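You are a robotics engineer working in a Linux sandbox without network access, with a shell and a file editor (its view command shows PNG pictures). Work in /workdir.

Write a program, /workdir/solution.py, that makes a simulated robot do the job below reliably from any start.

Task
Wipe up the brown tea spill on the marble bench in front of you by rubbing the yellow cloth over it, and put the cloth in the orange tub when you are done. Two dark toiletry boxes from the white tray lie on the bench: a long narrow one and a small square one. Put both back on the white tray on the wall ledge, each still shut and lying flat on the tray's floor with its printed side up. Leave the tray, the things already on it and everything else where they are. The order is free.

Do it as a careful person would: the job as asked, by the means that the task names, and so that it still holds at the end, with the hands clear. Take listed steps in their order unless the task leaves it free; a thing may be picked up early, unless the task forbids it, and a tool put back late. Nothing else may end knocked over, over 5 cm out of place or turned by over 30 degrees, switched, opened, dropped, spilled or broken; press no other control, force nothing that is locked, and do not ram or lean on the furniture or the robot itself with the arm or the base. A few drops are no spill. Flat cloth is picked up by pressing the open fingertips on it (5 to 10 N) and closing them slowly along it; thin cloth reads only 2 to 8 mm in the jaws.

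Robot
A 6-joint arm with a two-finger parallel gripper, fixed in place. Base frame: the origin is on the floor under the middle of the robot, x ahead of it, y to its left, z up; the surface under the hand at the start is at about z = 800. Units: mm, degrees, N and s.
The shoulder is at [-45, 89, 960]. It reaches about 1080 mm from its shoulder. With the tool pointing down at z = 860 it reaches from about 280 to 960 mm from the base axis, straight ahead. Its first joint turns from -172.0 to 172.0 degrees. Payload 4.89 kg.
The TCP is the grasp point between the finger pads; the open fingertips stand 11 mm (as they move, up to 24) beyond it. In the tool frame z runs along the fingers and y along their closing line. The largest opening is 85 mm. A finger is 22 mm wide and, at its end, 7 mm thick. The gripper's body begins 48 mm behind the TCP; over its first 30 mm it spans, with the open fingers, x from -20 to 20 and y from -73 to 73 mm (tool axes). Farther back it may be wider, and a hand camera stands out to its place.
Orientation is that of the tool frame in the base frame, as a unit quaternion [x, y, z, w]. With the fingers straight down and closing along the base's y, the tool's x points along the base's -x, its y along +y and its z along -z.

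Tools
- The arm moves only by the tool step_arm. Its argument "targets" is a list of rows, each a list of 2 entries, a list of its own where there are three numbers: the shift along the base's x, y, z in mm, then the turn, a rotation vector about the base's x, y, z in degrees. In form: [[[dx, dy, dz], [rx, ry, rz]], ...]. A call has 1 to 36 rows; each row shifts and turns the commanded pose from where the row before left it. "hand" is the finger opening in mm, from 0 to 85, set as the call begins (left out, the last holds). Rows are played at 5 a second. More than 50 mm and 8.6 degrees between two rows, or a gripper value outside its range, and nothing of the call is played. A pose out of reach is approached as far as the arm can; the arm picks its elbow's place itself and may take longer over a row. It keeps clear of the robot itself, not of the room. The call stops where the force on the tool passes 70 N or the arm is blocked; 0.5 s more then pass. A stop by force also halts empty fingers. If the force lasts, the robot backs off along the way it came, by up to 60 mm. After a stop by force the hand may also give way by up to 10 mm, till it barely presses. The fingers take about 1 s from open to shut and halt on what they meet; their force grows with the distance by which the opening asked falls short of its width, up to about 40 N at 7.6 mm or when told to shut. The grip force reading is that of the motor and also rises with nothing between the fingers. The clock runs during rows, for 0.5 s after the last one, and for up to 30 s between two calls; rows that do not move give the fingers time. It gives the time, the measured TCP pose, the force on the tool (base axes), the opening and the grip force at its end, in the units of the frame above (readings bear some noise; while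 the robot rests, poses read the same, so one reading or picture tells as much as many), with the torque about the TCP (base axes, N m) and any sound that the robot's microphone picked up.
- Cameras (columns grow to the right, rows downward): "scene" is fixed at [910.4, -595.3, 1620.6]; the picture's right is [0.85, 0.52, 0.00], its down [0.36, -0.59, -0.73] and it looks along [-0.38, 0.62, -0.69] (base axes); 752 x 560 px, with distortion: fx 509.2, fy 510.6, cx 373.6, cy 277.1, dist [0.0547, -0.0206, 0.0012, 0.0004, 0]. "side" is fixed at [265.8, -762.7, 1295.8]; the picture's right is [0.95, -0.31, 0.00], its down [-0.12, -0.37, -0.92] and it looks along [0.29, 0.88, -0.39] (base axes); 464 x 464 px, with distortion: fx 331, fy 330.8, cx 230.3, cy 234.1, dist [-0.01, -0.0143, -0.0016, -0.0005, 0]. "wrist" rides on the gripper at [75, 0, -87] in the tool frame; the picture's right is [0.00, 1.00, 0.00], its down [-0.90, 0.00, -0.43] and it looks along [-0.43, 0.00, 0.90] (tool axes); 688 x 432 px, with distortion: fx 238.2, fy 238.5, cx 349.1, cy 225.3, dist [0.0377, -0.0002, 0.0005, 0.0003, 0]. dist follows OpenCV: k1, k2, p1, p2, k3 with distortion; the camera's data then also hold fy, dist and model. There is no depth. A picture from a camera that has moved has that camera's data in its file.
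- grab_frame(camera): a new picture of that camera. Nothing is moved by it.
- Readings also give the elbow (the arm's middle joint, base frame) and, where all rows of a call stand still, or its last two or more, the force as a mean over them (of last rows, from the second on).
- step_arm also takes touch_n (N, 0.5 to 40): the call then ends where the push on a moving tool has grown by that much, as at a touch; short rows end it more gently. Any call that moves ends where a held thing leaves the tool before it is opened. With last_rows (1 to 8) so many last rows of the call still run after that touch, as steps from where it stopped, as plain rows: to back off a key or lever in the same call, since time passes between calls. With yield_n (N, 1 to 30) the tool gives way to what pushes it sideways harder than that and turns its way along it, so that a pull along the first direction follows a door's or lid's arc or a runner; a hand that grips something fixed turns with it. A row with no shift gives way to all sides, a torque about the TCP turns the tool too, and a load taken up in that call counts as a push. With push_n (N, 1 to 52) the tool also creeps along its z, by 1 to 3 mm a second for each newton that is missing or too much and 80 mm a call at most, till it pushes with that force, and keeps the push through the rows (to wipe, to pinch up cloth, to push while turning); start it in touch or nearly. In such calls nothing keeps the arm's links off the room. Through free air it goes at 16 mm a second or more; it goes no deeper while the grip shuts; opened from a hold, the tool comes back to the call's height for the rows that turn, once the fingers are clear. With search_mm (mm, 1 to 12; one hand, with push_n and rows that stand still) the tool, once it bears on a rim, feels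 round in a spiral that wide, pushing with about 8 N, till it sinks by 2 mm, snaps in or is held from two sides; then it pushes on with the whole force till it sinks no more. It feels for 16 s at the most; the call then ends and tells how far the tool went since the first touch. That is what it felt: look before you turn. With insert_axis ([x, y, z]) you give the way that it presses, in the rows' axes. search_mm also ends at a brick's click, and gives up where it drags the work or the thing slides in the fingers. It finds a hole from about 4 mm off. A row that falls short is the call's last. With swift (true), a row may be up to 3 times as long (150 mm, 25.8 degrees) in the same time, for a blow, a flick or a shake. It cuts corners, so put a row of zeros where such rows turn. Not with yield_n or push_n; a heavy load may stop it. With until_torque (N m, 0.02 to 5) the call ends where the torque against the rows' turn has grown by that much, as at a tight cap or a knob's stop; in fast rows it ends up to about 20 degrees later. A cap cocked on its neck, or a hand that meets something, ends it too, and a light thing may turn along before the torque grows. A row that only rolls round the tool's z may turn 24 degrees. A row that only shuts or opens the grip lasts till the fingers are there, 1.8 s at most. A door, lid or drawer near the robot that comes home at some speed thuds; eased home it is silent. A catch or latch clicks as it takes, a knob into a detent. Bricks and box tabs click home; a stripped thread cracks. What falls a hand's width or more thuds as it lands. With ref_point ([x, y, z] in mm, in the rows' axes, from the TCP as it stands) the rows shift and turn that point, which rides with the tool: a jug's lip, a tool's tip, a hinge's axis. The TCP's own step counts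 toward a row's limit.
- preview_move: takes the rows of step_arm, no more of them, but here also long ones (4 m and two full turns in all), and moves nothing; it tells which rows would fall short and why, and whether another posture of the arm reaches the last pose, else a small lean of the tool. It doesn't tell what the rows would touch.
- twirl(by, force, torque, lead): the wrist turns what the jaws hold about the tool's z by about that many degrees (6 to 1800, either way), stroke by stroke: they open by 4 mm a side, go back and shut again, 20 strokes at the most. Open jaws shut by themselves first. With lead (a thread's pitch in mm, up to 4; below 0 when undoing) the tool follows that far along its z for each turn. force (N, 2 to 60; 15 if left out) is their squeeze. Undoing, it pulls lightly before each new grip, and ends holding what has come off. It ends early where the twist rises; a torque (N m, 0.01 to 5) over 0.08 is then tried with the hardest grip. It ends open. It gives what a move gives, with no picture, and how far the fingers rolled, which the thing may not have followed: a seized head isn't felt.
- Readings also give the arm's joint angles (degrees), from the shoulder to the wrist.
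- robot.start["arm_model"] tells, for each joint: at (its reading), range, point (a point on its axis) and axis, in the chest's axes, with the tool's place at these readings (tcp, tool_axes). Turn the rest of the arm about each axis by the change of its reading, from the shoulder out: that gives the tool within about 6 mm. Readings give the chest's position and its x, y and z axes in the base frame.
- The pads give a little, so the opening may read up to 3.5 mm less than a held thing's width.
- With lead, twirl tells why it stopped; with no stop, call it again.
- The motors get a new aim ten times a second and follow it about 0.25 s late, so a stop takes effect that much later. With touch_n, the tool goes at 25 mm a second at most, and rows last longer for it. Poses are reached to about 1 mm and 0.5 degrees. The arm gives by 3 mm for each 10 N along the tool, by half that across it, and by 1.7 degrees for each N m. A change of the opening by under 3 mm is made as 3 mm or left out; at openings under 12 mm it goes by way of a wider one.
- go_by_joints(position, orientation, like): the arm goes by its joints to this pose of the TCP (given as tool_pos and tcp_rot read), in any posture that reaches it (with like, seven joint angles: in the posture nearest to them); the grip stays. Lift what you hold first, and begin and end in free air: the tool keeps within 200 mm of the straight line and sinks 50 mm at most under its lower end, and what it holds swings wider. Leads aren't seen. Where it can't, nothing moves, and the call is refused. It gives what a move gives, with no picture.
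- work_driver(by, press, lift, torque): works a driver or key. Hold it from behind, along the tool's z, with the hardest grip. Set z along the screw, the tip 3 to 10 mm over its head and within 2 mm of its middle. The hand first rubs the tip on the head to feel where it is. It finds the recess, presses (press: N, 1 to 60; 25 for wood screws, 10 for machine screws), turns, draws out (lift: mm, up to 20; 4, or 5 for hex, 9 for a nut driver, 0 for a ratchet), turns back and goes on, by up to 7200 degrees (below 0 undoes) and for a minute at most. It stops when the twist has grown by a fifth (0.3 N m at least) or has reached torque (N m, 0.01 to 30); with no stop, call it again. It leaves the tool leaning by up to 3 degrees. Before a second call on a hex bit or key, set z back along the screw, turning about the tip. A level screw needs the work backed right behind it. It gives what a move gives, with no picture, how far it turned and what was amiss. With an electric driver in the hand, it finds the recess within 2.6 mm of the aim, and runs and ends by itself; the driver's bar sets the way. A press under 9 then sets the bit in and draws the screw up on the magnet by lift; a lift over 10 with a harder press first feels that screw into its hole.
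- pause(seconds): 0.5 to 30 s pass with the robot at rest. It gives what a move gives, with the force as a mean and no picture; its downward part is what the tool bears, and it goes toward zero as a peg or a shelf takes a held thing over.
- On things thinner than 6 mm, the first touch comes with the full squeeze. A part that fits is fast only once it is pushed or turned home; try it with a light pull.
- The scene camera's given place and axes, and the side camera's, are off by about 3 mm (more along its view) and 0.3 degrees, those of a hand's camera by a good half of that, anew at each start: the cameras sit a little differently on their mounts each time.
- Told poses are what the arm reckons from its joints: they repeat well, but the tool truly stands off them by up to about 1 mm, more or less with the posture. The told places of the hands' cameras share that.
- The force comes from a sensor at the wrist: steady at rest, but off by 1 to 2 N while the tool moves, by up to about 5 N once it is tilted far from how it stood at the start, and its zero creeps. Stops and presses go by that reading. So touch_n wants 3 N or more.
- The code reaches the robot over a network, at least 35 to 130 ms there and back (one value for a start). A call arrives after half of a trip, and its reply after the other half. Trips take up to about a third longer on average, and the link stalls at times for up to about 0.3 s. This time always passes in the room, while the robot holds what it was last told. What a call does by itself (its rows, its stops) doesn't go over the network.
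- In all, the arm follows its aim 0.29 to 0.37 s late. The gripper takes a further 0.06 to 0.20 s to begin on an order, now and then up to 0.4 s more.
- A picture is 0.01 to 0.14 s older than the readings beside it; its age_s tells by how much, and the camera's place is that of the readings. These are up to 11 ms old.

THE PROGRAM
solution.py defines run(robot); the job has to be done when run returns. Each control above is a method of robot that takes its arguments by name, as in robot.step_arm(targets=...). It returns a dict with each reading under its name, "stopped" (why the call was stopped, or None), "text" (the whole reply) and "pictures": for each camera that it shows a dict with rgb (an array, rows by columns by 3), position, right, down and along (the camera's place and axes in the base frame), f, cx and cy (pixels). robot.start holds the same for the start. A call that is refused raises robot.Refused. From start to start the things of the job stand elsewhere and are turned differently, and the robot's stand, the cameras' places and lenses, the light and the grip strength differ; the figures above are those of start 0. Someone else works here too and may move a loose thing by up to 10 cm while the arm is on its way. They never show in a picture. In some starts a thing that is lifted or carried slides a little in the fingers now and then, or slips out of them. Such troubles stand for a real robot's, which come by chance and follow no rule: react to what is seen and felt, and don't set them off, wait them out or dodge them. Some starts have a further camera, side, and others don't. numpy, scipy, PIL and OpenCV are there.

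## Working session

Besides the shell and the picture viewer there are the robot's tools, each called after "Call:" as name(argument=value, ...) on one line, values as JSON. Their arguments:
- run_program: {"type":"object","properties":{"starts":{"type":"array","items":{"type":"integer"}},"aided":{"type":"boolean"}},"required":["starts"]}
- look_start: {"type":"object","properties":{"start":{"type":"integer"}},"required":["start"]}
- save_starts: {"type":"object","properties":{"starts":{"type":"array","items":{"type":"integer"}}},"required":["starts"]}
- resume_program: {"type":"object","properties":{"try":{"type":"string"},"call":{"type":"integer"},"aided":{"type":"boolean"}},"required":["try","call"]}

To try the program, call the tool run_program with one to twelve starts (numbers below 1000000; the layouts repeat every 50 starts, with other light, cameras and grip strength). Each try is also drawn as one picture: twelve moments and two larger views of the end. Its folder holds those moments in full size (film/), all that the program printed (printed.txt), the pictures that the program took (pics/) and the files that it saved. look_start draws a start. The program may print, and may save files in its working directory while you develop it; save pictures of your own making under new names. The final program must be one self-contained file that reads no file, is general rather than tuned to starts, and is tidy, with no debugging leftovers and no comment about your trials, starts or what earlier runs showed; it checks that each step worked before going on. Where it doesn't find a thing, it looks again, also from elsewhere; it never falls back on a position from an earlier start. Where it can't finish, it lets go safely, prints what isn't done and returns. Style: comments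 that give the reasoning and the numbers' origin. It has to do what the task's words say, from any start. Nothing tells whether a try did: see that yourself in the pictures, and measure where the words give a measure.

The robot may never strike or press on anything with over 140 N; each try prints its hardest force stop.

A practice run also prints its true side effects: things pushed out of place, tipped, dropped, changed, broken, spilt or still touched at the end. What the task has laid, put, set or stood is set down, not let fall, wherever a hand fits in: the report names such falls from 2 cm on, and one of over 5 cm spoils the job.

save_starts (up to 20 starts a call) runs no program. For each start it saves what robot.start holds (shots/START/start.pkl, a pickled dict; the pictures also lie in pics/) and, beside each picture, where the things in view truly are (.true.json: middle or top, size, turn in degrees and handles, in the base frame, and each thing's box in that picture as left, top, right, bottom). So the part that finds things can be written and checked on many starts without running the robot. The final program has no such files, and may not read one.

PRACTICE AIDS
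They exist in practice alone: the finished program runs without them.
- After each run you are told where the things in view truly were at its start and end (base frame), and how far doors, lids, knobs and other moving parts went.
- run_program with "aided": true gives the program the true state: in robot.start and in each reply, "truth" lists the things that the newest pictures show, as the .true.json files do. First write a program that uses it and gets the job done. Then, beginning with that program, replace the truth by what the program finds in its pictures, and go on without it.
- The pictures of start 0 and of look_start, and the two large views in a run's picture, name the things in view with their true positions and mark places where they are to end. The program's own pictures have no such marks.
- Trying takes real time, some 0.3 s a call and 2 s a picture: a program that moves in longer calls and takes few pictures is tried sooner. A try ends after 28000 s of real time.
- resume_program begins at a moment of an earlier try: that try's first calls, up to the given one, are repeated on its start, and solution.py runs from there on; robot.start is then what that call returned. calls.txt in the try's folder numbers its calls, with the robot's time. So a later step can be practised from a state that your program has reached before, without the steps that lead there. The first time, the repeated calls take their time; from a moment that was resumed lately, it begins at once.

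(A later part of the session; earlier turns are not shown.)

```bash
cd /workdir && cat src/10_head.py src/20_view.py src/25_find.py
```

```text
"""Wipe up the tea, put the cloth in the tub, and lay both boxes on the tray.

Units are mm, degrees and N, in the robot's base frame. Only the sizes of the things are
known beforehand; every place is found in pictures and looked at again before it is used.

The hand camera surveys the bench, since the fixed one is coarse and often hidden by the arm.
There is no depth: pictures are laid onto planes of known height, and known shapes are fitted
to several views. The tray lies at the edge of the arm's reach, so where a box is to lie is
planned first, and the box is then gripped with the lean that the hand will need there.
"""
import itertools
from dataclasses import dataclass

import cv2
import numpy as np
from scipy import ndimage, optimize
from scipy.spatial import KDTree
from scipy.spatial.transform import Rotation

BENCH_Z = 800.0                          # given height of the bench; the ledge is level with it
LONG_BOX = np.array([190., 30., 20.])    # measured outer sizes of the things
SQUARE_BOX = np.array([52.5, 52.5, 16.])
TRAY = np.array([284., 178., 16.])
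TUB = np.array([380., 205., 78.])
TRAY_CORNER = 28.                        # radius of the rim's corners
TRAY_FLOOR = np.array([256., 150.])      # the flat part, inside the sloping rim
TRAY_FLOOR_Z = BENCH_Z + 3               # the tray's sheet is about 3 mm thick
CAMERA = np.array([75., 0., -87.])       # given place of the hand camera in the tool frame
UP = np.array([0., 0., 1.])


class Trouble(Exception):
    """A step did not work; the message says which."""


class Missing(Trouble):
    """A thing was looked for from everywhere, in vain."""


# ------------------------------------------------------------------------------ geometry

def turn(axis, degrees):
    return Rotation.from_euler(axis, degrees, degrees=True).as_matrix()


def attitude(heading=0., lean=0., roll=0.):
    """Tool axes. With all zero the fingers point down and the camera is on the robot's side.

    Lean swings the fingers out towards the heading, about their closing line, so a box that
    is gripped with some lean and set down with the same lean lies level.
    """
    return turn('z', heading) @ turn('x', roll) @ turn('y', 180 - lean)


def wrap(angle, period=360.):
    return (angle + period / 2) % period - period / 2


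def at_height(xy, z):
    xy = np.asarray(xy, float)[..., :2]
    return np.concatenate([xy, np.broadcast_to(z, xy.shape[:-1])[..., None]], -1)


def spin(xy, degrees):
    """Plane points turned about the origin; the angles broadcast against the points."""
    c, s = np.cos(np.radians(degrees)), np.sin(np.radians(degrees))
    xy = np.asarray(xy, float)
    return np.stack([c * xy[..., 0] - s * xy[..., 1], s * xy[..., 0] + c * xy[..., 1]], -1)


def outside(xy, size, corner=0.):
    """Signed distance of points from a centred rectangle with rounded corners."""
    over = np.abs(xy) - (np.asarray(size[:2]) / 2 - corner)
    return np.linalg.norm(np.maximum(over, 0), axis=-1) + np.minimum(over.max(-1), 0) - corner


def outline(size, spacing):
    """Points round a centred rectangle, with its corners."""
    corners = np.array([[1, 1], [-1, 1], [-1, -1], [1, -1]]) * np.asarray(size[:2]) / 2
    return np.concatenate([
        np.linspace(a, b, int(np.ceil(np.linalg.norm(b - a) / spacing)), endpoint=False)
        for a, b in zip(corners, np.roll(corners, -1, 0))])


@dataclass
class Place:
    """Middle and turn of a thing, seen from above."""
    xy: np.ndarray
    yaw: float

    def to_base(self, own):
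        return spin(own, self.yaw) + self.xy

    def to_own(self, points):
        return spin(np.asarray(points)[..., :2] - self.xy, -self.yaw)


# ------------------------------------------------------------------------------ pictures

class Grid:
    """Square cells on the ground plan; arrays over it are indexed [x, y]."""

    def __init__(self, low, high, cell):
        self.low, self.cell = np.asarray(low, float), cell
        ranges = [np.arange(a, b, cell) for a, b in zip(low, high)]
        self.xy = np.stack(np.meshgrid(*ranges, indexing='ij'), -1)

    def read(self, array, xy):
        index = np.moveaxis((np.asarray(xy)[..., :2] - self.low) / self.cell, -1, 0)
        return ndimage.map_coordinates(array, index, order=1, mode='nearest')

    def blobs(self, mask, least_area):
        """Masks of the connected patches, largest first."""
        labels, _ = ndimage.label(mask)
        areas = np.bincount(labels.ravel())[1:] * self.cell ** 2
        return [labels == i + 1 for i in np.argsort(-areas) if areas[i] >= least_area]

    def rectangle(self, mask):
        """Place and size of the smallest rectangle round a patch; own x is the long side."""
        middle, (a, b), yaw = cv2.minAreaRect(self.xy[mask].astype(np.float32))
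        return Place(np.array(middle), yaw + 90 * (a < b)), np.array([max(a, b), min(a, b)])


def around(xy, reach, cell):
    return Grid(np.asarray(xy)[:2] - reach, np.asarray(xy)[:2] + reach, cell)


def work_area(cell):
    """Everything ahead of the robot that it can reach."""
    return Grid((150, -650), (1200, 900), cell)


def corners(size):
    return np.array(list(itertools.product((-.5, .5), repeat=3))) * size


class View:
    """A picture with its camera. Colours are relative to the marble, which is (1, 1, 1).

    That takes out exposure and colour cast, which differ from picture to picture.
    """

    def __init__(self, picture, covers=()):
        self.camera = picture
        self.position = np.array(picture['position'], float)
        self.axes = np.array([picture[k] for k in ('right', 'down', 'along')], float)
        raw = np.asarray(picture['rgb'], np.float32)
        self.usable = np.zeros(raw.shape[:2], np.uint8)
        self.usable[2:-2, 2:-2] = 1
        for points in covers:
            self.hide(points)
        self.rgb = raw / self._marble_colour(raw)
        self.light = self.rgb.mean(-1)
        # The blur and the offset keep grain from tinting dark pixels.
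        red, green, blue = np.moveaxis(np.log(cv2.GaussianBlur(self.rgb, (0, 0), .8) + .03), -1, 0)
        self.red, self.yellow = red - green, green - blue      # tints, as log ratios
        self.warmth = self.red + self.yellow

    def _marble_colour(self, raw):
        """Marble is what most of the bright, nearly grey part of the work area consists of."""
        colours, seen = self.read(raw, at_height(Grid((250, -350), (1100, 650), 10).xy, BENCH_Z))
        colours = colours[seen] if seen.sum() > 50 else raw[::8, ::8].reshape(-1, 3)
        grey = colours[colours.min(-1) >= .65 * colours.max(-1)]       # allows a strong cast
        grey = grey if len(grey) > 20 else colours
        return np.maximum(np.median(grey[grey.sum(-1) >= np.percentile(grey.sum(-1), 45)], 0), 1)

    def hide(self, points):
        """Marks what lies behind the hull of these points as not seen."""
        pixels = self.project(points)
        pixels = pixels[(pixels > -1e4).all(-1)]
        if len(pixels) > 2:
            hull = cv2.convexHull(pixels.round().astype(np.int32))
            cv2.fillConvexPoly(self.usable, hull, 0)
            cv2.polylines(self.usable, [hull], True, 0, 7)             # and its blurred edge

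    def project(self, points):
        """Pixels of base-frame points; far off the picture for those behind the camera."""
        x, y, z = np.moveaxis((points - self.position) @ self.axes.T, -1, 0)
        ahead = z > np.hypot(x, y) / 4             # within 76 degrees: wider than any of the lenses
        x, y = (np.where(ahead, v, 0) / np.where(ahead, z, 1) for v in (x, y))
        k1, k2, p1, p2, k3 = self.camera.get('dist', np.zeros(5))
        # The lens formula holds only inside the picture, and may fold back beyond its corners.
        r = np.minimum(x * x + y * y, 1.1 * (self.camera['cx'] ** 2 + self.camera['cy'] ** 2)
                       / self.camera['f'] ** 2)
        gain = 1 + r * (k1 + r * (k2 + r * k3))
        u = x * gain + 2 * p1 * x * y + p2 * (r + 2 * x * x)
        v = y * gain + 2 * p2 * x * y + p1 * (r + 2 * y * y)
        pixels = np.stack([self.camera['cx'] + self.camera['f'] * u,
                           self.camera['cy'] + self.camera.get('fy', self.camera['f']) * v], -1)
        return np.where(ahead[..., None], pixels, -2e4)

    def read_pixels(self, image, pixels):
        """The image's values at these pixels, and which of them are really seen."""
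        flat = pixels.reshape(-1, 2).astype(np.float32)
        sheet = np.resize(flat, (len(flat) // 512 + 1, 512, 2))        # remap wants a 2-D map
        values, seen = (
            cv2.remap(source, sheet, None, how).reshape(-1, *source.shape[2:])[:len(flat)]
            .reshape(pixels.shape[:-1] + source.shape[2:])
            for source, how in ((np.asarray(image, np.float32), cv2.INTER_LINEAR),
                                (self.usable, cv2.INTER_NEAREST)))
        return values, seen > 0

    def read(self, image, points):
        return self.read_pixels(image, self.project(points))


def vote(views, test, points):
    """Per point: the share of the views that see it in which test holds, and their number."""
    yes = count = 0
    for view in views:
        value, seen = view.read(test(view), points)
        yes, count = yes + value * seen, count + seen
    return yes / np.maximum(count, 1), count


# ------------------------------------------------------------------------ finding things
#
# The colour limits lie between the materials' own (light, red, yellow) values:
# marble (1, 0, 0), tray (1, -.02, -.04), tea (.7, .07, .2), wood (.75, .25, .36),
# tub (.45, .58, .26), red cloth (.45, 1.4, -.16), yellow cloth (.7, 0, 3.5), boxes (.17, 0, 0).

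def is_cloth(view):
    return (view.yellow > 1.6) & (np.abs(view.red) < .15) & (view.light > .2)


def is_tea(view):
    """Tea, also in a shadow. The lamp's glare may have the same tint, but is far brighter."""
    return ((view.yellow > .1) & (view.yellow < .34) & (view.red > .025) & (view.red < .14)
            & (view.light > .38) & (view.light < 1.25))


def is_tub(view):
    return (view.red > .34) & (view.red < .95) & (view.yellow > .06) & (view.light > .16)


def is_tray(view):
    return (view.warmth < -.025) & (view.yellow > -.2) & (view.light > .55)


def is_marble(view):
    """Marble, also where a shadow darkens and warms it."""
    return (np.abs(view.yellow - .02) < .1) & (np.abs(view.red) < .05) & (view.light > .45)


def is_dark(view):
    """Black card. The lamp's sheen adds alike to it and to the marble, in squared values."""
    value = view.rgb.max(-1)
    ground = cv2.morphologyEx(value, cv2.MORPH_CLOSE, np.ones((45, 45)))    # wider than a box
    return ((value < .4) | (ground ** 2 - value ** 2 > .7)) & (np.abs(view.red) < .2)


def is_thing(view):
    """Whatever is neither marble nor the white tray."""
    return (view.light < .36) | (np.abs(view.red) > .11) | (np.abs(view.yellow) > .25)


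def find_cloth(views):
    """Place and size of the largest yellow patch, or None. The folded cloth is 15 mm thick."""
    grid = work_area(4)
    share, _ = vote(views, is_cloth, at_height(grid.xy, BENCH_Z + 15))
    for patch in grid.blobs(ndimage.binary_opening(share > .5), 3000):      # a fifth of its area
        place, size = grid.rectangle(patch)
        return Place(grid.xy[patch].mean(0), place.yaw), size
    return None


def cloth_covers(view, place, level, opening, least=.7):
    """Whether cloth that lies on this level shows under both fingertips of a pinch."""
    tips = at_height(place.to_base(outline((opening + 10, 40), 10)), level + 15)
    share, count = vote([view], is_cloth, tips)
    return share.sum() > least * count.sum()


def find_spill(views):
    """The points of the largest tea-coloured patch that has marble round it, or None.

    The floor tiles are tea-coloured too, but only a patch at the bench's height has the same
    outline in views from different places. Patches under 15 cm2 are stains in the stone.
    """
    grid = work_area(3)
    points, patches = at_height(grid.xy, BENCH_Z), []
    for view in views:
        tea, marble = (vote([view], test, points)[0] > .5 for test in (is_tea, is_marble))
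        for patch in grid.blobs(ndimage.binary_opening(tea, iterations=2), 1500):
            away = ndimage.distance_transform_edt(~patch) * grid.cell
            whole = min(away[[0, -1]].min(), away[:, [0, -1]].min()) > 20
            if whole and marble[(away > 10) & (away < 30)].mean() > .75:
                patches.append((view.position, tea & (away < 25)))       # with its thin tongues
    pairs = [((a & b).sum(), a | b) for (here, a), (there, b) in itertools.combinations(patches, 2)
             if np.linalg.norm(here - there) > 100 and (a & b).sum() > .6 * (a | b).sum()]
    return grid.xy[max(pairs, key=lambda pair: pair[0])[1]] if pairs else None


def room_on_bench(views, tub):
    """A function that gives the distance from all things but the cloth and the tub."""
    def is_other(view):
        ours = ndimage.binary_dilation(is_cloth(view) | is_tub(view), iterations=2)
        return is_thing(view) & ~ours

    grid = work_area(4)
    taken = vote(views, is_other, at_height(grid.xy, BENCH_Z + 10))[0] > .6
    if tub is not None:
        taken &= np.abs(outside(tub.to_own(grid.xy), TUB)) > 25    # the shadow under its rim
    distance = ndimage.distance_transform_edt(~ndimage.binary_opening(taken, iterations=2))
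    return lambda xy: grid.read(distance, xy) * grid.cell - 6      # what the trimming took off


def best_matches(grid, inner, outer, size, count, turn_step):
    """Places where a rectangle is best filled by the map inner and ringed by the map outer.

    The ring is broad for a large thing, whose walls and glow spread its colour past its outline.
    """
    ring = max(16, size[1] / 3)
    offsets = around((0, 0), np.ceil((np.hypot(*size[:2]) / 2 + ring) / grid.cell + 1) * grid.cell,
                     grid.cell).xy[1:, 1:]
    yaws = np.arange(0, 90 if size[0] == size[1] else 180, turn_step)
    scores = []
    for yaw in yaws:
        away = outside(spin(offsets, -yaw), size)
        parts = ((inner, away < -2), (outer, (away > 3) & (away < ring)))
        scores.append(np.prod([cv2.filter2D(np.float32(image), -1, np.float32(part / part.sum()),
                                            borderType=cv2.BORDER_CONSTANT)
                               for image, part in parts], 0))
    best, which = np.max(scores, 0), np.argmax(scores, 0)
    for _ in range(count):
        peak = np.unravel_index(best.argmax(), best.shape)
        if best[peak] < .25:                               # half filled times half ringed
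            return
        yield Place(grid.xy[peak], yaws[which[peak]])
        best[np.linalg.norm(grid.xy - grid.xy[peak], axis=-1) < max(35, size[1] / 3)] = 0


def find_tub(views):
    """The tub's place and the middle of what stands in it (None if nothing does), or None.

    Its outer wall tints spots beside the rim too, but not the same spots lower down.
    """
    grid = work_area(5)
    share, count = vote(views, is_tub, at_height(grid.xy, BENCH_Z + TUB[2]))
    solid = np.minimum(share, vote(views, is_tub, at_height(grid.xy, BENCH_Z + 30))[0])
    for tub in best_matches(grid, np.where(count > 0, share, .3), 1 - solid ** 2, TUB, 1, 3):
        depth = -outside(tub.to_own(grid.xy), TUB)
        if (share * (count > 0))[depth > 0].mean() > .45:  # bottle, cloth and arm may hide half
            other = np.maximum(.7 - share, 0) * ((depth > 30) & (count > 0))
            if other.sum() * grid.cell ** 2 < 200:         # mm2, far less than the bottle covers
                return tub, None
            return tub, np.average(grid.xy.reshape(-1, 2), 0, other.ravel())
    return None


def rim_score(views, poses, camera_error=np.zeros(3)):
    """For rows of x, y and yaw: how much of a tray's rim shows there, up to 1.

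    The rim is a thin bright line, and the tray is bluer than all that lies outside of it.
    """
    core = outline(TRAY[:2] - 2 * TRAY_CORNER, 10)
    normal = np.sign(core) * (np.abs(core) > TRAY[:2] / 2 - TRAY_CORNER - 1)
    normal /= np.linalg.norm(normal, axis=-1, keepdims=True)
    across = np.array([-6.5, -2, 2.5, 5])        # from its edge: inner slope, crest, twice outside
    probes = core + normal * (TRAY_CORNER + across)[:, None, None]
    points = at_height(spin(probes[:, None], poses[:, 2:]) + poses[:, None, :2],
                       BENCH_Z + TRAY[2] - 1)
    found = count = 0
    for view in views:
        pixels = view.project(points - camera_error @ view.axes)
        (inner, crest, outer, _), seen = view.read_pixels(view.light, pixels)
        tint = view.read_pixels(view.warmth, pixels)[0]
        ridge = crest - .75 * np.maximum(inner, outer) - .25 * np.minimum(inner, outer)
        step = (tint[3] - tint[0]) * (tint[0] < .02) * (inner > .35)
        # Scaled by the rim's own contrast, so that no stronger edge counts for more.
        found += ((np.tanh(ridge / .08) + np.tanh(step / .06)) / 2 * seen.all(0)).sum(1)
        count += seen.all(0).sum(1)
    return found / np.maximum(count, len(core) * .4)


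def fit_tray(views, guess, reach=24):
    """Slides the tray's outline onto its rim. Returns the place and its score.

    The rim's crest is some 4 mm wide, so that is the coarsest step; each round halves it.
    """
    best = np.array([*guess.xy, guess.yaw])
    for shift, angle, steps in ((reach, 6, reach // 2 + 1), (6, 3, 7), (2, 1.2, 5), (1, .6, 5)):
        shifts = np.linspace(-shift, shift, steps)
        poses = best + list(itertools.product(shifts, shifts, np.linspace(-angle, angle, 5)))
        scores = rim_score(views, poses)
        best = poses[scores.argmax()]
    return Place(best[:2], best[2]), scores.max()


def find_tray(views, grid, known=(), least=.45):
    """The tray's place, or None. Basin and bath have its colour; its rim tells it from them.

    known are further places to try; least is how much of the rim has to show.
    """
    points = at_height(grid.xy, BENCH_Z + 10)
    share, count = vote(views, is_tray, points)
    blue = np.minimum(share * 1.5, 1)                      # a shadow hides the tint in some views
    unknown = np.where(count > 0, .6 * vote(views, is_thing, points)[0], .4)
    guesses = [*known, *best_matches(grid, np.maximum(blue, unknown), 1 - blue, TRAY, 6, 6)]
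    fits = [fit_tray(views, guess) for guess in guesses]
    place, score = max(fits, key=lambda fit: fit[1], default=(None, 0))
    DEBUG('tray', [round(f[1], 2) for f in fits])
    return place if score > least else None


def tray_in_place(view, tray):
    """Whether the rim shows where it was, and about as well as anywhere within 10 cm.

    A tray slid along its length still matches with its sides, but loses about .15 an end.
    """
    here, nearby = (fit_tray([view], tray, reach)[1] for reach in (4, 100))
    return here > max(.4, nearby - .13)


def calibrate_camera(views, tray):
    """How far the hand camera sits off its told place, along its own axes, and the tray's place.

    That error turns with the hand, so only the right one makes views from several sides
    agree on where the tray's rim is. It is given as about 2 mm, so the fit is drawn gently
    towards none, and a result of six times that is not believed.
    """
    def misfit(change):
        # A turn of .3 degrees shifts the corners by about 1 mm.
        pose = np.array([[*tray.xy, tray.yaw]]) + change[:3] * (1, 1, .3)
        return (change[3:] ** 2).sum() / 3000 - rim_score(views, pose, change[3:])[0]

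    def settle(change, spread):
        return optimize.minimize(misfit, change, method='Nelder-Mead', options={
            'initial_simplex': change + spread * np.eye(7, 6), 'xatol': .1, 'maxfev': 300}).x

    # It may settle where only some views agree, so it sets out from errors to every side.
    starts = 5 * np.vstack([np.zeros(6), np.eye(6)[3:], -np.eye(6)[3:]])
    change = min((settle(start, 3) for start in starts), key=misfit)
    change = settle(settle(change, -2), 1)
    change *= np.linalg.norm(change[3:]) < 12
    return change[3:], Place(tray.xy + change[:2], tray.yaw + .3 * change[2])


def room_on_tray(views, tray, lifted=None):
    """A function that gives the distance from the things on the tray, in its own frame.

    A thing covers its spot at the floor and a little above it; what it only hides from one
    camera is not covered at both heights. A Box that is about to be lifted frees its spot.
    """
    grid = Grid(-TRAY[:2] / 2 - 40, TRAY[:2] / 2 + 40, 2)
    xy = tray.to_base(grid.xy)
    points = np.stack([at_height(xy, TRAY_FLOOR_Z + height) for height in (2, 14)])
    taken, unseen = False, True
    for view in views:
        thing, seen = view.read(is_thing(view), points)
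        taken, unseen = taken | ((thing > .5) & seen).all(0), unseen & ~seen.all(0)
    taken = (taken | unseen) & (outside(grid.xy, TRAY, TRAY_CORNER) < -8)
    if lifted is not None:
        taken &= lifted.distance(xy) > 2
    taken = ndimage.binary_opening(taken, iterations=3)     # slivers under 14 mm are shadows
    distance = ndimage.distance_transform_edt(~taken) * grid.cell if taken.any() else taken + 200.
    return lambda own: grid.read(distance, own) - 1


@dataclass
class Box:
    """A box in space; size runs along its own axes."""
    middle: np.ndarray
    axes: np.ndarray
    size: np.ndarray

    @property
    def yaw(self):
        return np.degrees(np.arctan2(self.axes[1, 0], self.axes[0, 0]))

    def to_base(self, own):
        return self.middle + own @ self.axes.T

    def corners(self):
        return self.to_base(corners(self.size))

    def distance(self, points):
        """How far points lie outside of it, seen from above."""
        return outside(Place(self.middle[:2], self.yaw).to_own(points), self.size)

    def moved(self, change):
        """Shifted (mm) and turned (degrees) along its own axes."""
        turned = Rotation.from_rotvec(change[3:], degrees=True).as_matrix()
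        return Box(self.to_base(change[:3]), self.axes @ turned, self.size)

    def contour(self, eye):
        """Own points along the edges that bound its silhouette, and the edges' directions."""
        own_eye = (eye - self.middle) @ self.axes
        points, ways = [], []
        for along, sign_a, sign_b in itertools.product(range(3), (-1, 1), (-1, 1)):
            a, b = (along + 1) % 3, (along + 2) % 3
            if (sign_a * own_eye[a] > self.size[a] / 2) != (sign_b * own_eye[b] > self.size[b] / 2):
                count = int(2 * np.sqrt(self.size[along]))
                edge = np.zeros((count, 3))
                edge[:, along] = np.linspace(-.85, .85, count)         # corners are blurred
                edge[:, a], edge[:, b] = sign_a, sign_b
                points.append(edge * self.size / 2)
                ways.append(np.tile(np.eye(3)[along], (count, 1)))
        return np.vstack(points), np.vstack(ways)


def contour_matches(view, box, reach):
    """Looks across the box's contour, up to reach mm, for the step from dark to light.

    Returns own points, outward normals and matched pixels, and whether each step is a clear one.
    """
    own, ways = box.contour(view.position)
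    pixels = view.project(box.to_base(own))
    normals = (view.project(box.to_base(own + ways)) - pixels)[:, ::-1] * (1, -1)
    normals /= np.linalg.norm(normals, axis=1, keepdims=True) + 1e-9
    normals *= np.sign(((pixels - pixels.mean(0)) * normals).sum(1, keepdims=True))
    span = np.clip(reach * view.camera['f'] / np.linalg.norm(box.middle - view.position), 2.5, 40)
    # Quarter-pixel samples, with 6 to spare at either end for the blur of an edge.
    steps = np.arange(-span - 1.5, span + 1.6, .25)
    level, seen = view.read_pixels(np.sqrt(view.rgb.max(-1)),
                                   pixels[:, None] + steps[:, None] * normals[:, None])
    rise = ndimage.gaussian_filter1d(level, 4, axis=1, order=1, mode='nearest')[:, 6:-6] * 10
    rise *= seen[:, :-12] & seen[:, 12:] & (level[:, :-12] < .92)        # the inner side is dark
    peak = (rise * (1 - .3 * (steps[6:-6] / span) ** 2)).argmax(1)       # nearer is likelier
    keep = seen[:, len(steps) // 2 - 8:len(steps) // 2 + 8].all(1)
    matched = pixels + steps[6:-6][peak, None] * normals
    return own[keep], normals[keep], matched[keep], (rise.max(1) > .1)[keep]


def fit_box(views, guess, slack, reaches=(12, 7, 4, 3)):
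    """Fits a box to its silhouettes. slack: how far each of its shifts and turns may be off.

    Returns the box and the shares of its ends and of its sides that then lie on a clear edge.
    """
    slack = np.asarray(slack, float)

    def misses(box, matches):
        return np.concatenate([((view.project(box.to_base(own)) - matched) * normals).sum(1)[clear]
                               for view, (own, normals, matched, clear) in zip(views, matches)])

    change = np.zeros(6)
    for reach in reaches:
        matches = [contour_matches(view, guess.moved(change), reach) for view in views]
        change = optimize.least_squares(
            lambda c, m=matches: np.append(misses(guess.moved(c), m), c / slack),
            change, loss='soft_l1', f_scale=.7, x_scale=slack, max_nfev=15).x
    box = guess.moved(change)
    pixel_per_mm = max(v.camera['f'] / np.linalg.norm(box.middle - v.position) for v in views)
    hit = np.abs(misses(box, matches)) < max(1.2, 1.5 * pixel_per_mm)    # blur, or pose error
    own, _, _, clear = (np.concatenate(column) for column in zip(*matches))
    at_end = np.abs(own[:, 0]) == box.size[0] / 2
    return box, [hit[part[clear]].sum() / max(part.sum(), 8) for part in (at_end, ~at_end)]


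def box_guesses(views, size, grid, allowed, count):
    """Boxes lying on the bench's level wherever a dark patch has about the right shape."""
    share, seen = vote(views, is_dark, at_height(grid.xy, BENCH_Z + size[2] * .7))
    inner = np.where(seen > 0, np.minimum(share * 1.3, 1), .3) * allowed(grid.xy)
    turn_step = 1000 // size[0]                            # shifts its ends by about 9 mm
    return [Box(at_height(place.xy, BENCH_Z + size[2] / 2), turn('z', place.yaw), size)
            for place in best_matches(grid, inner, 1 - share, size, count, turn_step)]


def shows_print(views, box):
    """Whether the upper face bears light lettering; the other faces are plain."""
    face = Grid(-box.size[:2] / 2 + 5, box.size[:2] / 2 - 5, 1)
    areas = []
    for view in views:
        light, seen = view.read(view.light, box.to_base(at_height(face.xy, box.size[2] / 2)))
        ground = ndimage.grey_opening(light, (17, 17))      # wider than the emblem
        areas.append(((light - ground > .1) & (ground < .3) & seen).sum())
    DEBUG('print', areas)
    return max(areas) > 30                                  # mm2; the emblem alone has about 100


def skyline(views, middle):
    """Points on the upper edges of all that stands round middle, glass included.

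    The views are laid over one another at one height after the other; their fine detail
    agrees only at the height where it really is.
    """
    grid, heights = around(middle, 250, 2.), BENCH_Z + np.arange(-4, 180, 4.)
    details = [np.log(view.light + .1) for view in views]
    points, scores = [], []
    for z in heights:
        total = squares = count = np.float32(0)
        for view, detail in zip(views, details):
            level, seen = view.read(detail, at_height(grid.xy, z))
            seen = cv2.erode(np.float32(seen), np.ones((9, 9)))
            fine = cv2.GaussianBlur(level, (0, 0), .8) - cv2.GaussianBlur(level, (0, 0), 2.5)
            fine *= seen / np.sqrt(cv2.GaussianBlur(fine ** 2, (0, 0), 3) + .012 ** 2)   # grain
            total, squares, count = total + fine, squares + fine ** 2, count + seen
        agreement = cv2.GaussianBlur((total ** 2 - squares) / np.maximum(count * (count - 1), 6),
                                     (0, 0), 2.5)
        sure = (agreement > .36) & (outside(grid.xy - middle[:2], (480, 480)) < 0)    # 3+ views
        points.append(at_height(grid.xy[sure], z))
        scores.append(agreement[sure])
    points, scores = np.vstack(points), np.concatenate(scores)
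    # An edge also meets others by chance, but less well than it meets itself.
    beaten = 0
    for view in views:
        pixels = view.project(points).round().astype(int)
        _, ray = np.unique(pixels[:, 0] * 4096 + pixels[:, 1], return_inverse=True)
        best = np.zeros(len(points))
        np.maximum.at(best, ray, scores)
        beaten = beaten + (scores < best[ray] - .03) * view.read(view.light, points)[1]
    points = points[beaten == 0]
    # A real edge gives a dense line of points; lone ones are chance.
    return points[KDTree(points).query_ball_point(points, 14, return_length=True) > 30]
```

```bash
cd /workdir && cat src/30_arm.py src/40_plan.py
```

```text
# ------------------------------------------------------------------------------- the arm

LEAST_BEND = 18.       # a straighter elbow gains under 10 mm of reach, and moves badly
EASY_BEND = 30.        # leaves some 30 mm of reach to spare for turning the hand on the way
MOST_BEND = 158.       # the elbow's range ends at 164 degrees
MOST_TWIST = 150.      # keeps the last joint well inside its range


def tip_length(opening):
    """How far the fingertips stand beyond the TCP: they swing from 11 mm (open) to 24 (shut)."""
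    return float(np.interp(opening, [19, 40, 53, 68, 85], [24, 22.3, 20, 16.5, 11]))


def hand_points(opening):
    """Points on the outside of the hand, in the tool frame (given sizes, and its pictures)."""
    half, tip = opening / 2, tip_length(opening)
    levels = [((-11, 0, 11), (half + 7,), tip),             # fingertips
              ((-11, 11), (half + 8,), tip - 18),
              ((-14, 14), (half + 22,), tip - 38),          # last finger links
              ((-20, 20), (64 + opening / 9,), -50),        # knuckles
              ((-20, 20), (64 + opening / 9,), -78),
              ((-55,), (0, 45), -85),                       # block opposite the camera
              ((65, 90), (0, 45), -80),                     # camera
              ((102,), (0, 45), -108),
              ((-38, 38), (0, 38), -140)]                   # flange
    return np.unique([(x, side * y, z) for xs, ys, z in levels
                      for x in xs for y in ys for side in (-1, 1)], axis=0)


def finger_parts(opening):
    """Corner points of the parts of the hand that its own camera sees, in the tool frame."""
    half, tip = opening / 2, tip_length(opening)
    pad = [(12, half - 1, tip + 1), (12, half + 8, tip + 1),
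           (12, half - 1, tip - 40), (12, half + 13, tip - 40)]
    link = [(14, half - 1, tip - 38), (19, half - 2, tip - 46), (15, half + 26, tip - 36),
            (20, 10, -62), (20, 75, -62)]
    palm = [(20, 0, -47), (20, 25, -47), (38, 0, -85), (38, 40, -85)]
    return [np.vstack([np.array(part) * (face, side, 1) for face in (-1, 1)])
            for part in (pad, link, palm) for side in (-1, 1)]


class Arm:
    """Moves the robot, keeps its newest readings and knows its reach."""

    def __init__(self, robot):
        self.robot = robot
        self.camera_error = np.zeros(3)      # of the hand camera's place, along its own axes
        self._note(robot.start)
        model = robot.start['arm_model']
        chest = np.array(robot.start['chest position'])
        point, axis = np.array(model['point']), np.array(model['axis'])

        def link(a, b):
            return np.linalg.norm(np.cross(point[b] - point[a], axis[1]))

        self.shoulder = chest + point[0]
        self.upper_arm, self.forearm = link(1, 3), link(3, 4)
        self.side_step = (point[5] - point[0]) @ axis[1]
        self.wrist_step = (point[5] - point[6]) @ axis[5]
        self.hand_length = (np.array(model['tcp']) - point[5]) @ axis[6]

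    def _note(self, reply):
        self.pos = np.array(reply['tool_pos'], float)
        self.axes = Rotation.from_quat(reply['tcp_rot']).as_matrix()
        self.elbow = np.array(reply['elbow'], float)
        self.opening, self.squeeze = reply['width'], reply['finger_force']
        self.stopped = reply['stopped']

    def posture(self, pos, axes):
        """Elbow bend, last joint's angle and the places of elbow and wrist, for many poses.

        Three of the joints are parallel, so this has a closed form. Bend 0 is out of reach.
        """
        along = axes[..., 2]
        knuckle = pos - self.hand_length * along
        out = knuckle - self.shoulder
        radius = np.maximum(np.hypot(out[..., 0], out[..., 1]), self.side_step)
        swing = np.arctan2(out[..., 1], out[..., 0]) - np.arcsin(self.side_step / radius)
        side = np.stack([-np.sin(swing), np.cos(swing), 0 * swing], -1)
        back = np.cross(side, along)
        back /= np.linalg.norm(back, axis=-1, keepdims=True)
        corner = knuckle + self.wrist_step * back
        wrist = corner - self.side_step * side
        span = np.linalg.norm(wrist - self.shoulder, axis=-1, keepdims=True)
        line = (wrist - self.shoulder) / span
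        a, b = self.upper_arm, self.forearm
        bend = np.arccos(np.clip((span[..., 0] ** 2 - a * a - b * b) / (2 * a * b), -1, 1))
        foot = (span ** 2 + a * a - b * b) / (2 * span)
        rise = np.sqrt(np.maximum(a * a - foot ** 2, 0))
        elbow = self.shoulder + foot * line + rise * np.cross(line, side)
        twist = np.arctan2(-(back * axes[..., 1]).sum(-1), (back * axes[..., 0]).sum(-1))
        return np.degrees(bend), np.degrees(twist), np.stack([elbow, wrist, corner, knuckle], -2)

    def play(self, rows, **options):
        """Plays rows of (shift, turn), 36 to a call. False if they were cut short."""
        options = {name: float(value) for name, value in options.items()}
        for first in range(0, len(rows), 36):
            targets = [[[float(v) for v in part] for part in row] for row in rows[first:first + 36]]
            self._note(self.robot.step_arm(targets=targets, **options))
            if self.stopped:
                return False
        return True

    def stay(self, rows, **options):
        return self.play([(np.zeros(3), np.zeros(3))] * rows, **options)

    def angles(self, axes=None):
        """Heading, lean and roll, as attitude() takes them."""
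        axes = self.axes if axes is None else axes
        heading, roll, pitch = Rotation.from_matrix(axes @ turn('y', 180)).as_euler('ZXY', True)
        return np.array([heading, -pitch, roll])

    def bearing(self, pos):
        """The first joint's angle with the tool pointing down at pos."""
        x, y = np.asarray(pos)[:2] - self.shoulder[:2]
        return np.degrees(np.arctan2(y, x) - np.arcsin(min(1, self.side_step / np.hypot(x, y))))

    def facing(self, place):
        """Tool axes that point down and shut along a place's own x, the camera on the near side."""
        bearing = self.bearing(place.xy)
        return attitude(bearing + wrap(place.yaw + 90 - bearing, 180))

    def move(self, pos, axes=None, step=40., **options):
        """Goes along a straight line, step mm to a row. False if the move was cut short.

        The heading is counted from the arm's own bearing, so that the hand turns the way
        round that the last joint's range allows.
        """
        start, end = self.angles(), self.angles(axes)
        for angles, where in ((start, self.pos), (end, pos)):
            angles[0] = self.bearing(where) + wrap(angles[0] - self.bearing(where))
        shift = np.asarray(pos, float) - self.pos
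        count = int(np.ceil(max(np.linalg.norm(shift) / step,
                                np.linalg.norm(end - start) / 7, 1)))   # a row allows 8.6 degrees
        way = Rotation.from_matrix([attitude(*a) for a in np.linspace(start, end, count + 1)])
        turns = (way[1:] * way[:-1].inv()).as_rotvec(degrees=True)
        return self.play([(shift / count, t) for t in turns], **options)

    def go(self, pos, axes=None, **options):
        """A move through free air, which has to arrive; the arm may still lag by a few mm."""
        if not self.move(pos, axes, **options) or np.linalg.norm(self.pos - pos) > 10:
            raise Trouble(f'a move did not arrive ({self.stopped or "out of reach"})')

    def reachable(self, pos, axes):
        """The nearest point at the height of pos where the arm is neither stretched nor folded."""
        pos = np.array(pos, float)
        outward = at_height(pos - self.shoulder, 0) / np.linalg.norm((pos - self.shoulder)[:2])
        for _ in range(50):
            bend = self.posture(pos, np.stack([axes, attitude()]))[0]
            if bend.min() > EASY_BEND and bend.max() < MOST_BEND:
                break
            pos += outward * (-10 if bend.min() <= EASY_BEND else 5)
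        return pos

    def look(self, camera='wrist'):
        """A new picture, in which the robot's own parts are marked as hiding what is behind."""
        picture = self.robot.grab_frame(camera=camera)['pictures'][camera]
        covers = [self.pos + part @ self.axes.T for part in finger_parts(self.opening)]
        if camera != 'wrist':
            # The links, from the foot to the flange, are up to 120 mm thick.
            joints = [self.shoulder - 200 * UP, self.shoulder,
                      *self.posture(self.pos, self.axes)[2], self.pos - 120 * self.axes[:, 2]]
            links = [*zip(joints, joints[1:]), (self.shoulder + self.elbow - joints[2], self.elbow)]
            covers += [(np.array(link)[:, None] + corners(120)).reshape(-1, 3) for link in links]
            return View(picture, covers)
        view = View(picture, covers)
        view.position += self.camera_error @ view.axes
        return view


# ------------------------------------------------------------------------------ planning

APPROACH_GAP = 20.     # the jaws open this much wider than a box to take it
RELEASE_GAP = 10.      # and this much to let it go
TIP_GAP = 1.5          # fingertips stay above what a box lies on by about the arm's pose error

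# Leaning lengthens the reach; past 30 degrees the camera would come too low. Rolling does so
# too, but a box then meets the tray with one edge first, so it costs more.
LEANS = (0, 10, 20, 30)
ROLLS = (0, -7, 7, -14, 14, -21, 21, -28, 28)
WORST_COST = 40.       # what about 2 mm of clearance costs


@dataclass
class Laying:
    """Where on the tray a box is to lie (own x along the hand's heading), and the hand's roll."""
    cost: float
    place: Place
    roll: float


def grip_offset(size, lean):
    """The middle of a properly gripped box, in the tool frame."""
    tip_height = TIP_GAP + 11 * np.sin(np.radians(abs(lean)))      # a finger is 22 mm wide
    return tip_length(size[1]) * UP + attitude(0, lean).T @ UP * (size[2] / 2 - tip_height)


def settling_shift(size, roll):
    """Where a rolled box's middle goes, seen from above, as it settles about its lower edge."""
    edge = np.array([0, -np.sign(roll) * size[1], -size[2]]) / 2
    return at_height(turn('x', roll) @ edge - edge, 0)


def shortfall(room, wanted):
    """Cost of having less room than wanted: 0 at wanted, 1 at half of it, steep towards none."""
    return np.maximum(wanted / np.maximum(room, 1e-3) - 1, 0) ** 2


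def bare_way(room, start, end):
    """The point by way of which a hanging cloth, 80 mm in radius, passes over the fewest things."""
    stops = around((start + end) / 2, 250, 25).xy.reshape(-1, 2)
    cost = sum((np.maximum(80 - room(np.linspace(xy, stops, 30)), 0).mean(0) + 20)
               * np.linalg.norm(stops - xy, axis=1) for xy in (start, end))
    return stops[cost.argmin()]


def wall_x(tray):
    """The wall can be no nearer than the tray's far edge."""
    return tray.to_base(outline(TRAY - 2 * TRAY_CORNER, 300))[:, 0].max() + TRAY_CORNER


def free_spots(arm, size, tray, room):
    """Rows of own x, y, turn and clearance for every way in which a box fits on the tray.

    room(points) is the distance from the things on the tray, in the tray's own frame.
    """
    spots = np.array(list(itertools.product(     # as far out as a box's middle can lie
        np.arange(-102, 103, 6.), np.arange(-56, 57, 4.), np.arange(-180, 180, 7.5))))
    # Turned farther than this, the hand would have its camera at the wall.
    spots = spots[np.abs(wrap(spots[:, 2] + tray.yaw - arm.bearing(tray.xy))) <= 125]
    for spacing in (200, 14):                # the corners alone rule out most
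        edge = spin(outline(size, spacing)[None], spots[:, 2:3]) + spots[:, None, :2]
        gap = np.minimum(room(edge), -outside(edge, TRAY_FLOOR, 15)).min(1)
        spots = np.column_stack([spots[:, :3], gap])[gap > 3]      # errors of camera and arm
    return spots


def layings(arm, size, tray, room, spots, lean):
    """Rows of cost, own x, y, turn and roll for the spots that the hand gets to, best first."""
    best = np.column_stack([np.full(len(spots), np.inf), spots[:, :3], np.zeros(len(spots))])
    if not len(spots):
        return best
    middle = at_height(tray.to_base(spots[:, :2]), TRAY_FLOOR_Z + size[2] / 2)
    heading = turn('z', spots[:, 2:3] + tray.yaw)
    hand = hand_points(size[1] + RELEASE_GAP)
    for roll in ROLLS:
        axes = heading @ attitude(0, lean, roll)
        pos = middle - heading @ settling_shift(size, roll) - axes @ grip_offset(size, lean)
        bend = arm.posture(pos + 40 * UP, axes)[0]                       # it comes from above
        ok = np.flatnonzero(bend > LEAST_BEND)
        points = pos[ok, None] + hand @ axes[ok].transpose(0, 2, 1)
        own, height = tray.to_own(points), points[..., 2] - BENCH_Z
        free = np.minimum.reduce([np.maximum(room(own), height - 30),    # toiletries are lower
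                                  np.maximum(4 - outside(own, TRAY_FLOOR, 15), height - TRAY[2]),
                                  wall_x(tray) - points[..., 0]]).min(1)
        edge_up = size[1] * np.sin(np.radians(roll))                     # when it is let go
        # The clearances wanted are four to five times the error of a laying.
        cost = (shortfall(spots[ok, 3], 16) + shortfall(free, 12)
                + shortfall(bend[ok] - LEAST_BEND, 16) + (lean / 30) ** 2 + (edge_up / 5) ** 2)
        better = cost < best[ok, 0]
        best[ok[better], 0], best[ok[better], 4] = cost[better], roll
    best = best[best[:, 0] < WORST_COST]
    return best[np.argsort(best[:, 0], kind='stable')]


def plan_layings(arm, size, tray, room, next_size=None):
    """For each lean, the best laying of a box that also leaves a good one for the next box."""
    later = np.zeros((0, 5))
    if next_size is not None:
        spots = free_spots(arm, next_size, tray, room)
        spots = spots[::len(spots) // 4000 + 1]                             # a sample will do
        later = np.vstack([layings(arm, next_size, tray, room, spots, lean) for lean in (10, 30)])
        fingers = outline((22, next_size[1] + RELEASE_GAP + 14), 100)       # each is 7 mm thick
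        shape = np.vstack([outline(next_size, 27), fingers])
        taken = spin(shape[None], later[:, 3:4]) + later[:, None, 1:3]
    spots, plans = free_spots(arm, size, tray, room), {}
    for lean in LEANS:
        for cost, x, y, angle, roll in layings(arm, size, tray, room, spots, lean)[:150]:
            place = Place(np.array([x, y]), angle)
            if len(later):
                gap = outside(place.to_own(taken), size).min(1)
                cost += min(2 * WORST_COST, (later[:, 0] + shortfall(gap, 18)).min())
            if lean not in plans or cost < plans[lean].cost:
                plans[lean] = Laying(cost, place, roll)
    return plans


def laying_pose(tray, laying, hold):
    """The tool's pose for setting down a box; hold is that box in the tool frame."""
    heading = turn('z', tray.yaw + laying.place.yaw)
    axes = heading @ turn('x', laying.roll) @ hold.axes.T
    middle = at_height(tray.to_base(laying.place.xy), TRAY_FLOOR_Z + hold.size[2] / 2)
    return middle - heading @ settling_shift(hold.size, laying.roll) - axes @ hold.middle, axes


def grip_pose(box, quarter, lean, roll):
    """The tool's pose for gripping a box, headed so many quarter turns from its own x."""
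    axes = attitude(box.yaw + 90 * quarter, lean, roll)
    raised = (box.size[1] + APPROACH_GAP + 14) / 2 * np.sin(np.radians(abs(roll)))
    return box.middle + raised * UP - axes @ grip_offset(box.size, lean), axes


def plan_grip(arm, box, obstacles, plans):
    """Quarter, lean and roll of a grip that suits a laying and keeps clear of the obstacles."""
    best, choice = np.inf, None
    hand = hand_points(box.size[1] + APPROACH_GAP)
    tall = obstacles[:, 2] > box.middle[2] + 30
    quarters = range(0, 4, 1 if box.size[0] == box.size[1] else 2)
    for quarter, lean, roll in itertools.product(quarters, plans, ROLLS):
        pos, axes = grip_pose(box, quarter, lean, roll)
        bend, twist, joints = arm.posture(np.stack([pos, pos + 40 * UP]), axes)
        if bend.min() < LEAST_BEND or bend.max() > MOST_BEND or np.abs(twist).max() > MOST_TWIST:
            continue
        wrist = (joints[0, 1:, None] + corners((70, 70, 120))).reshape(-1, 3)      # the housings
        away = np.vstack([pos + hand @ axes.T, wrist])[:, None] - obstacles
        away[..., 2] = np.maximum(away[..., 2], 0)         # an obstacle reaches down to the bench
        room = np.linalg.norm(away, axis=-1).min(0)
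        # Brushing something low is a small matter, since the way down is guarded by touch.
        cost = (plans[lean].cost + shortfall(room[tall].min(initial=100) + 3, 25)
                + shortfall(room[~tall].min(initial=100) + 8, 18) + abs(roll) + abs(twist[0]) / 400)
        DEBUG('grip', quarter, lean, round(room[tall].min(initial=100)), round(room[~tall].min(initial=100)), round(cost, 2)) if roll == 0 else 0
        if cost < best:
            best, choice = cost, (quarter, lean, roll)
    if choice is None:
        raise Trouble('it cannot be both gripped and laid down within reach')
    return choice
```

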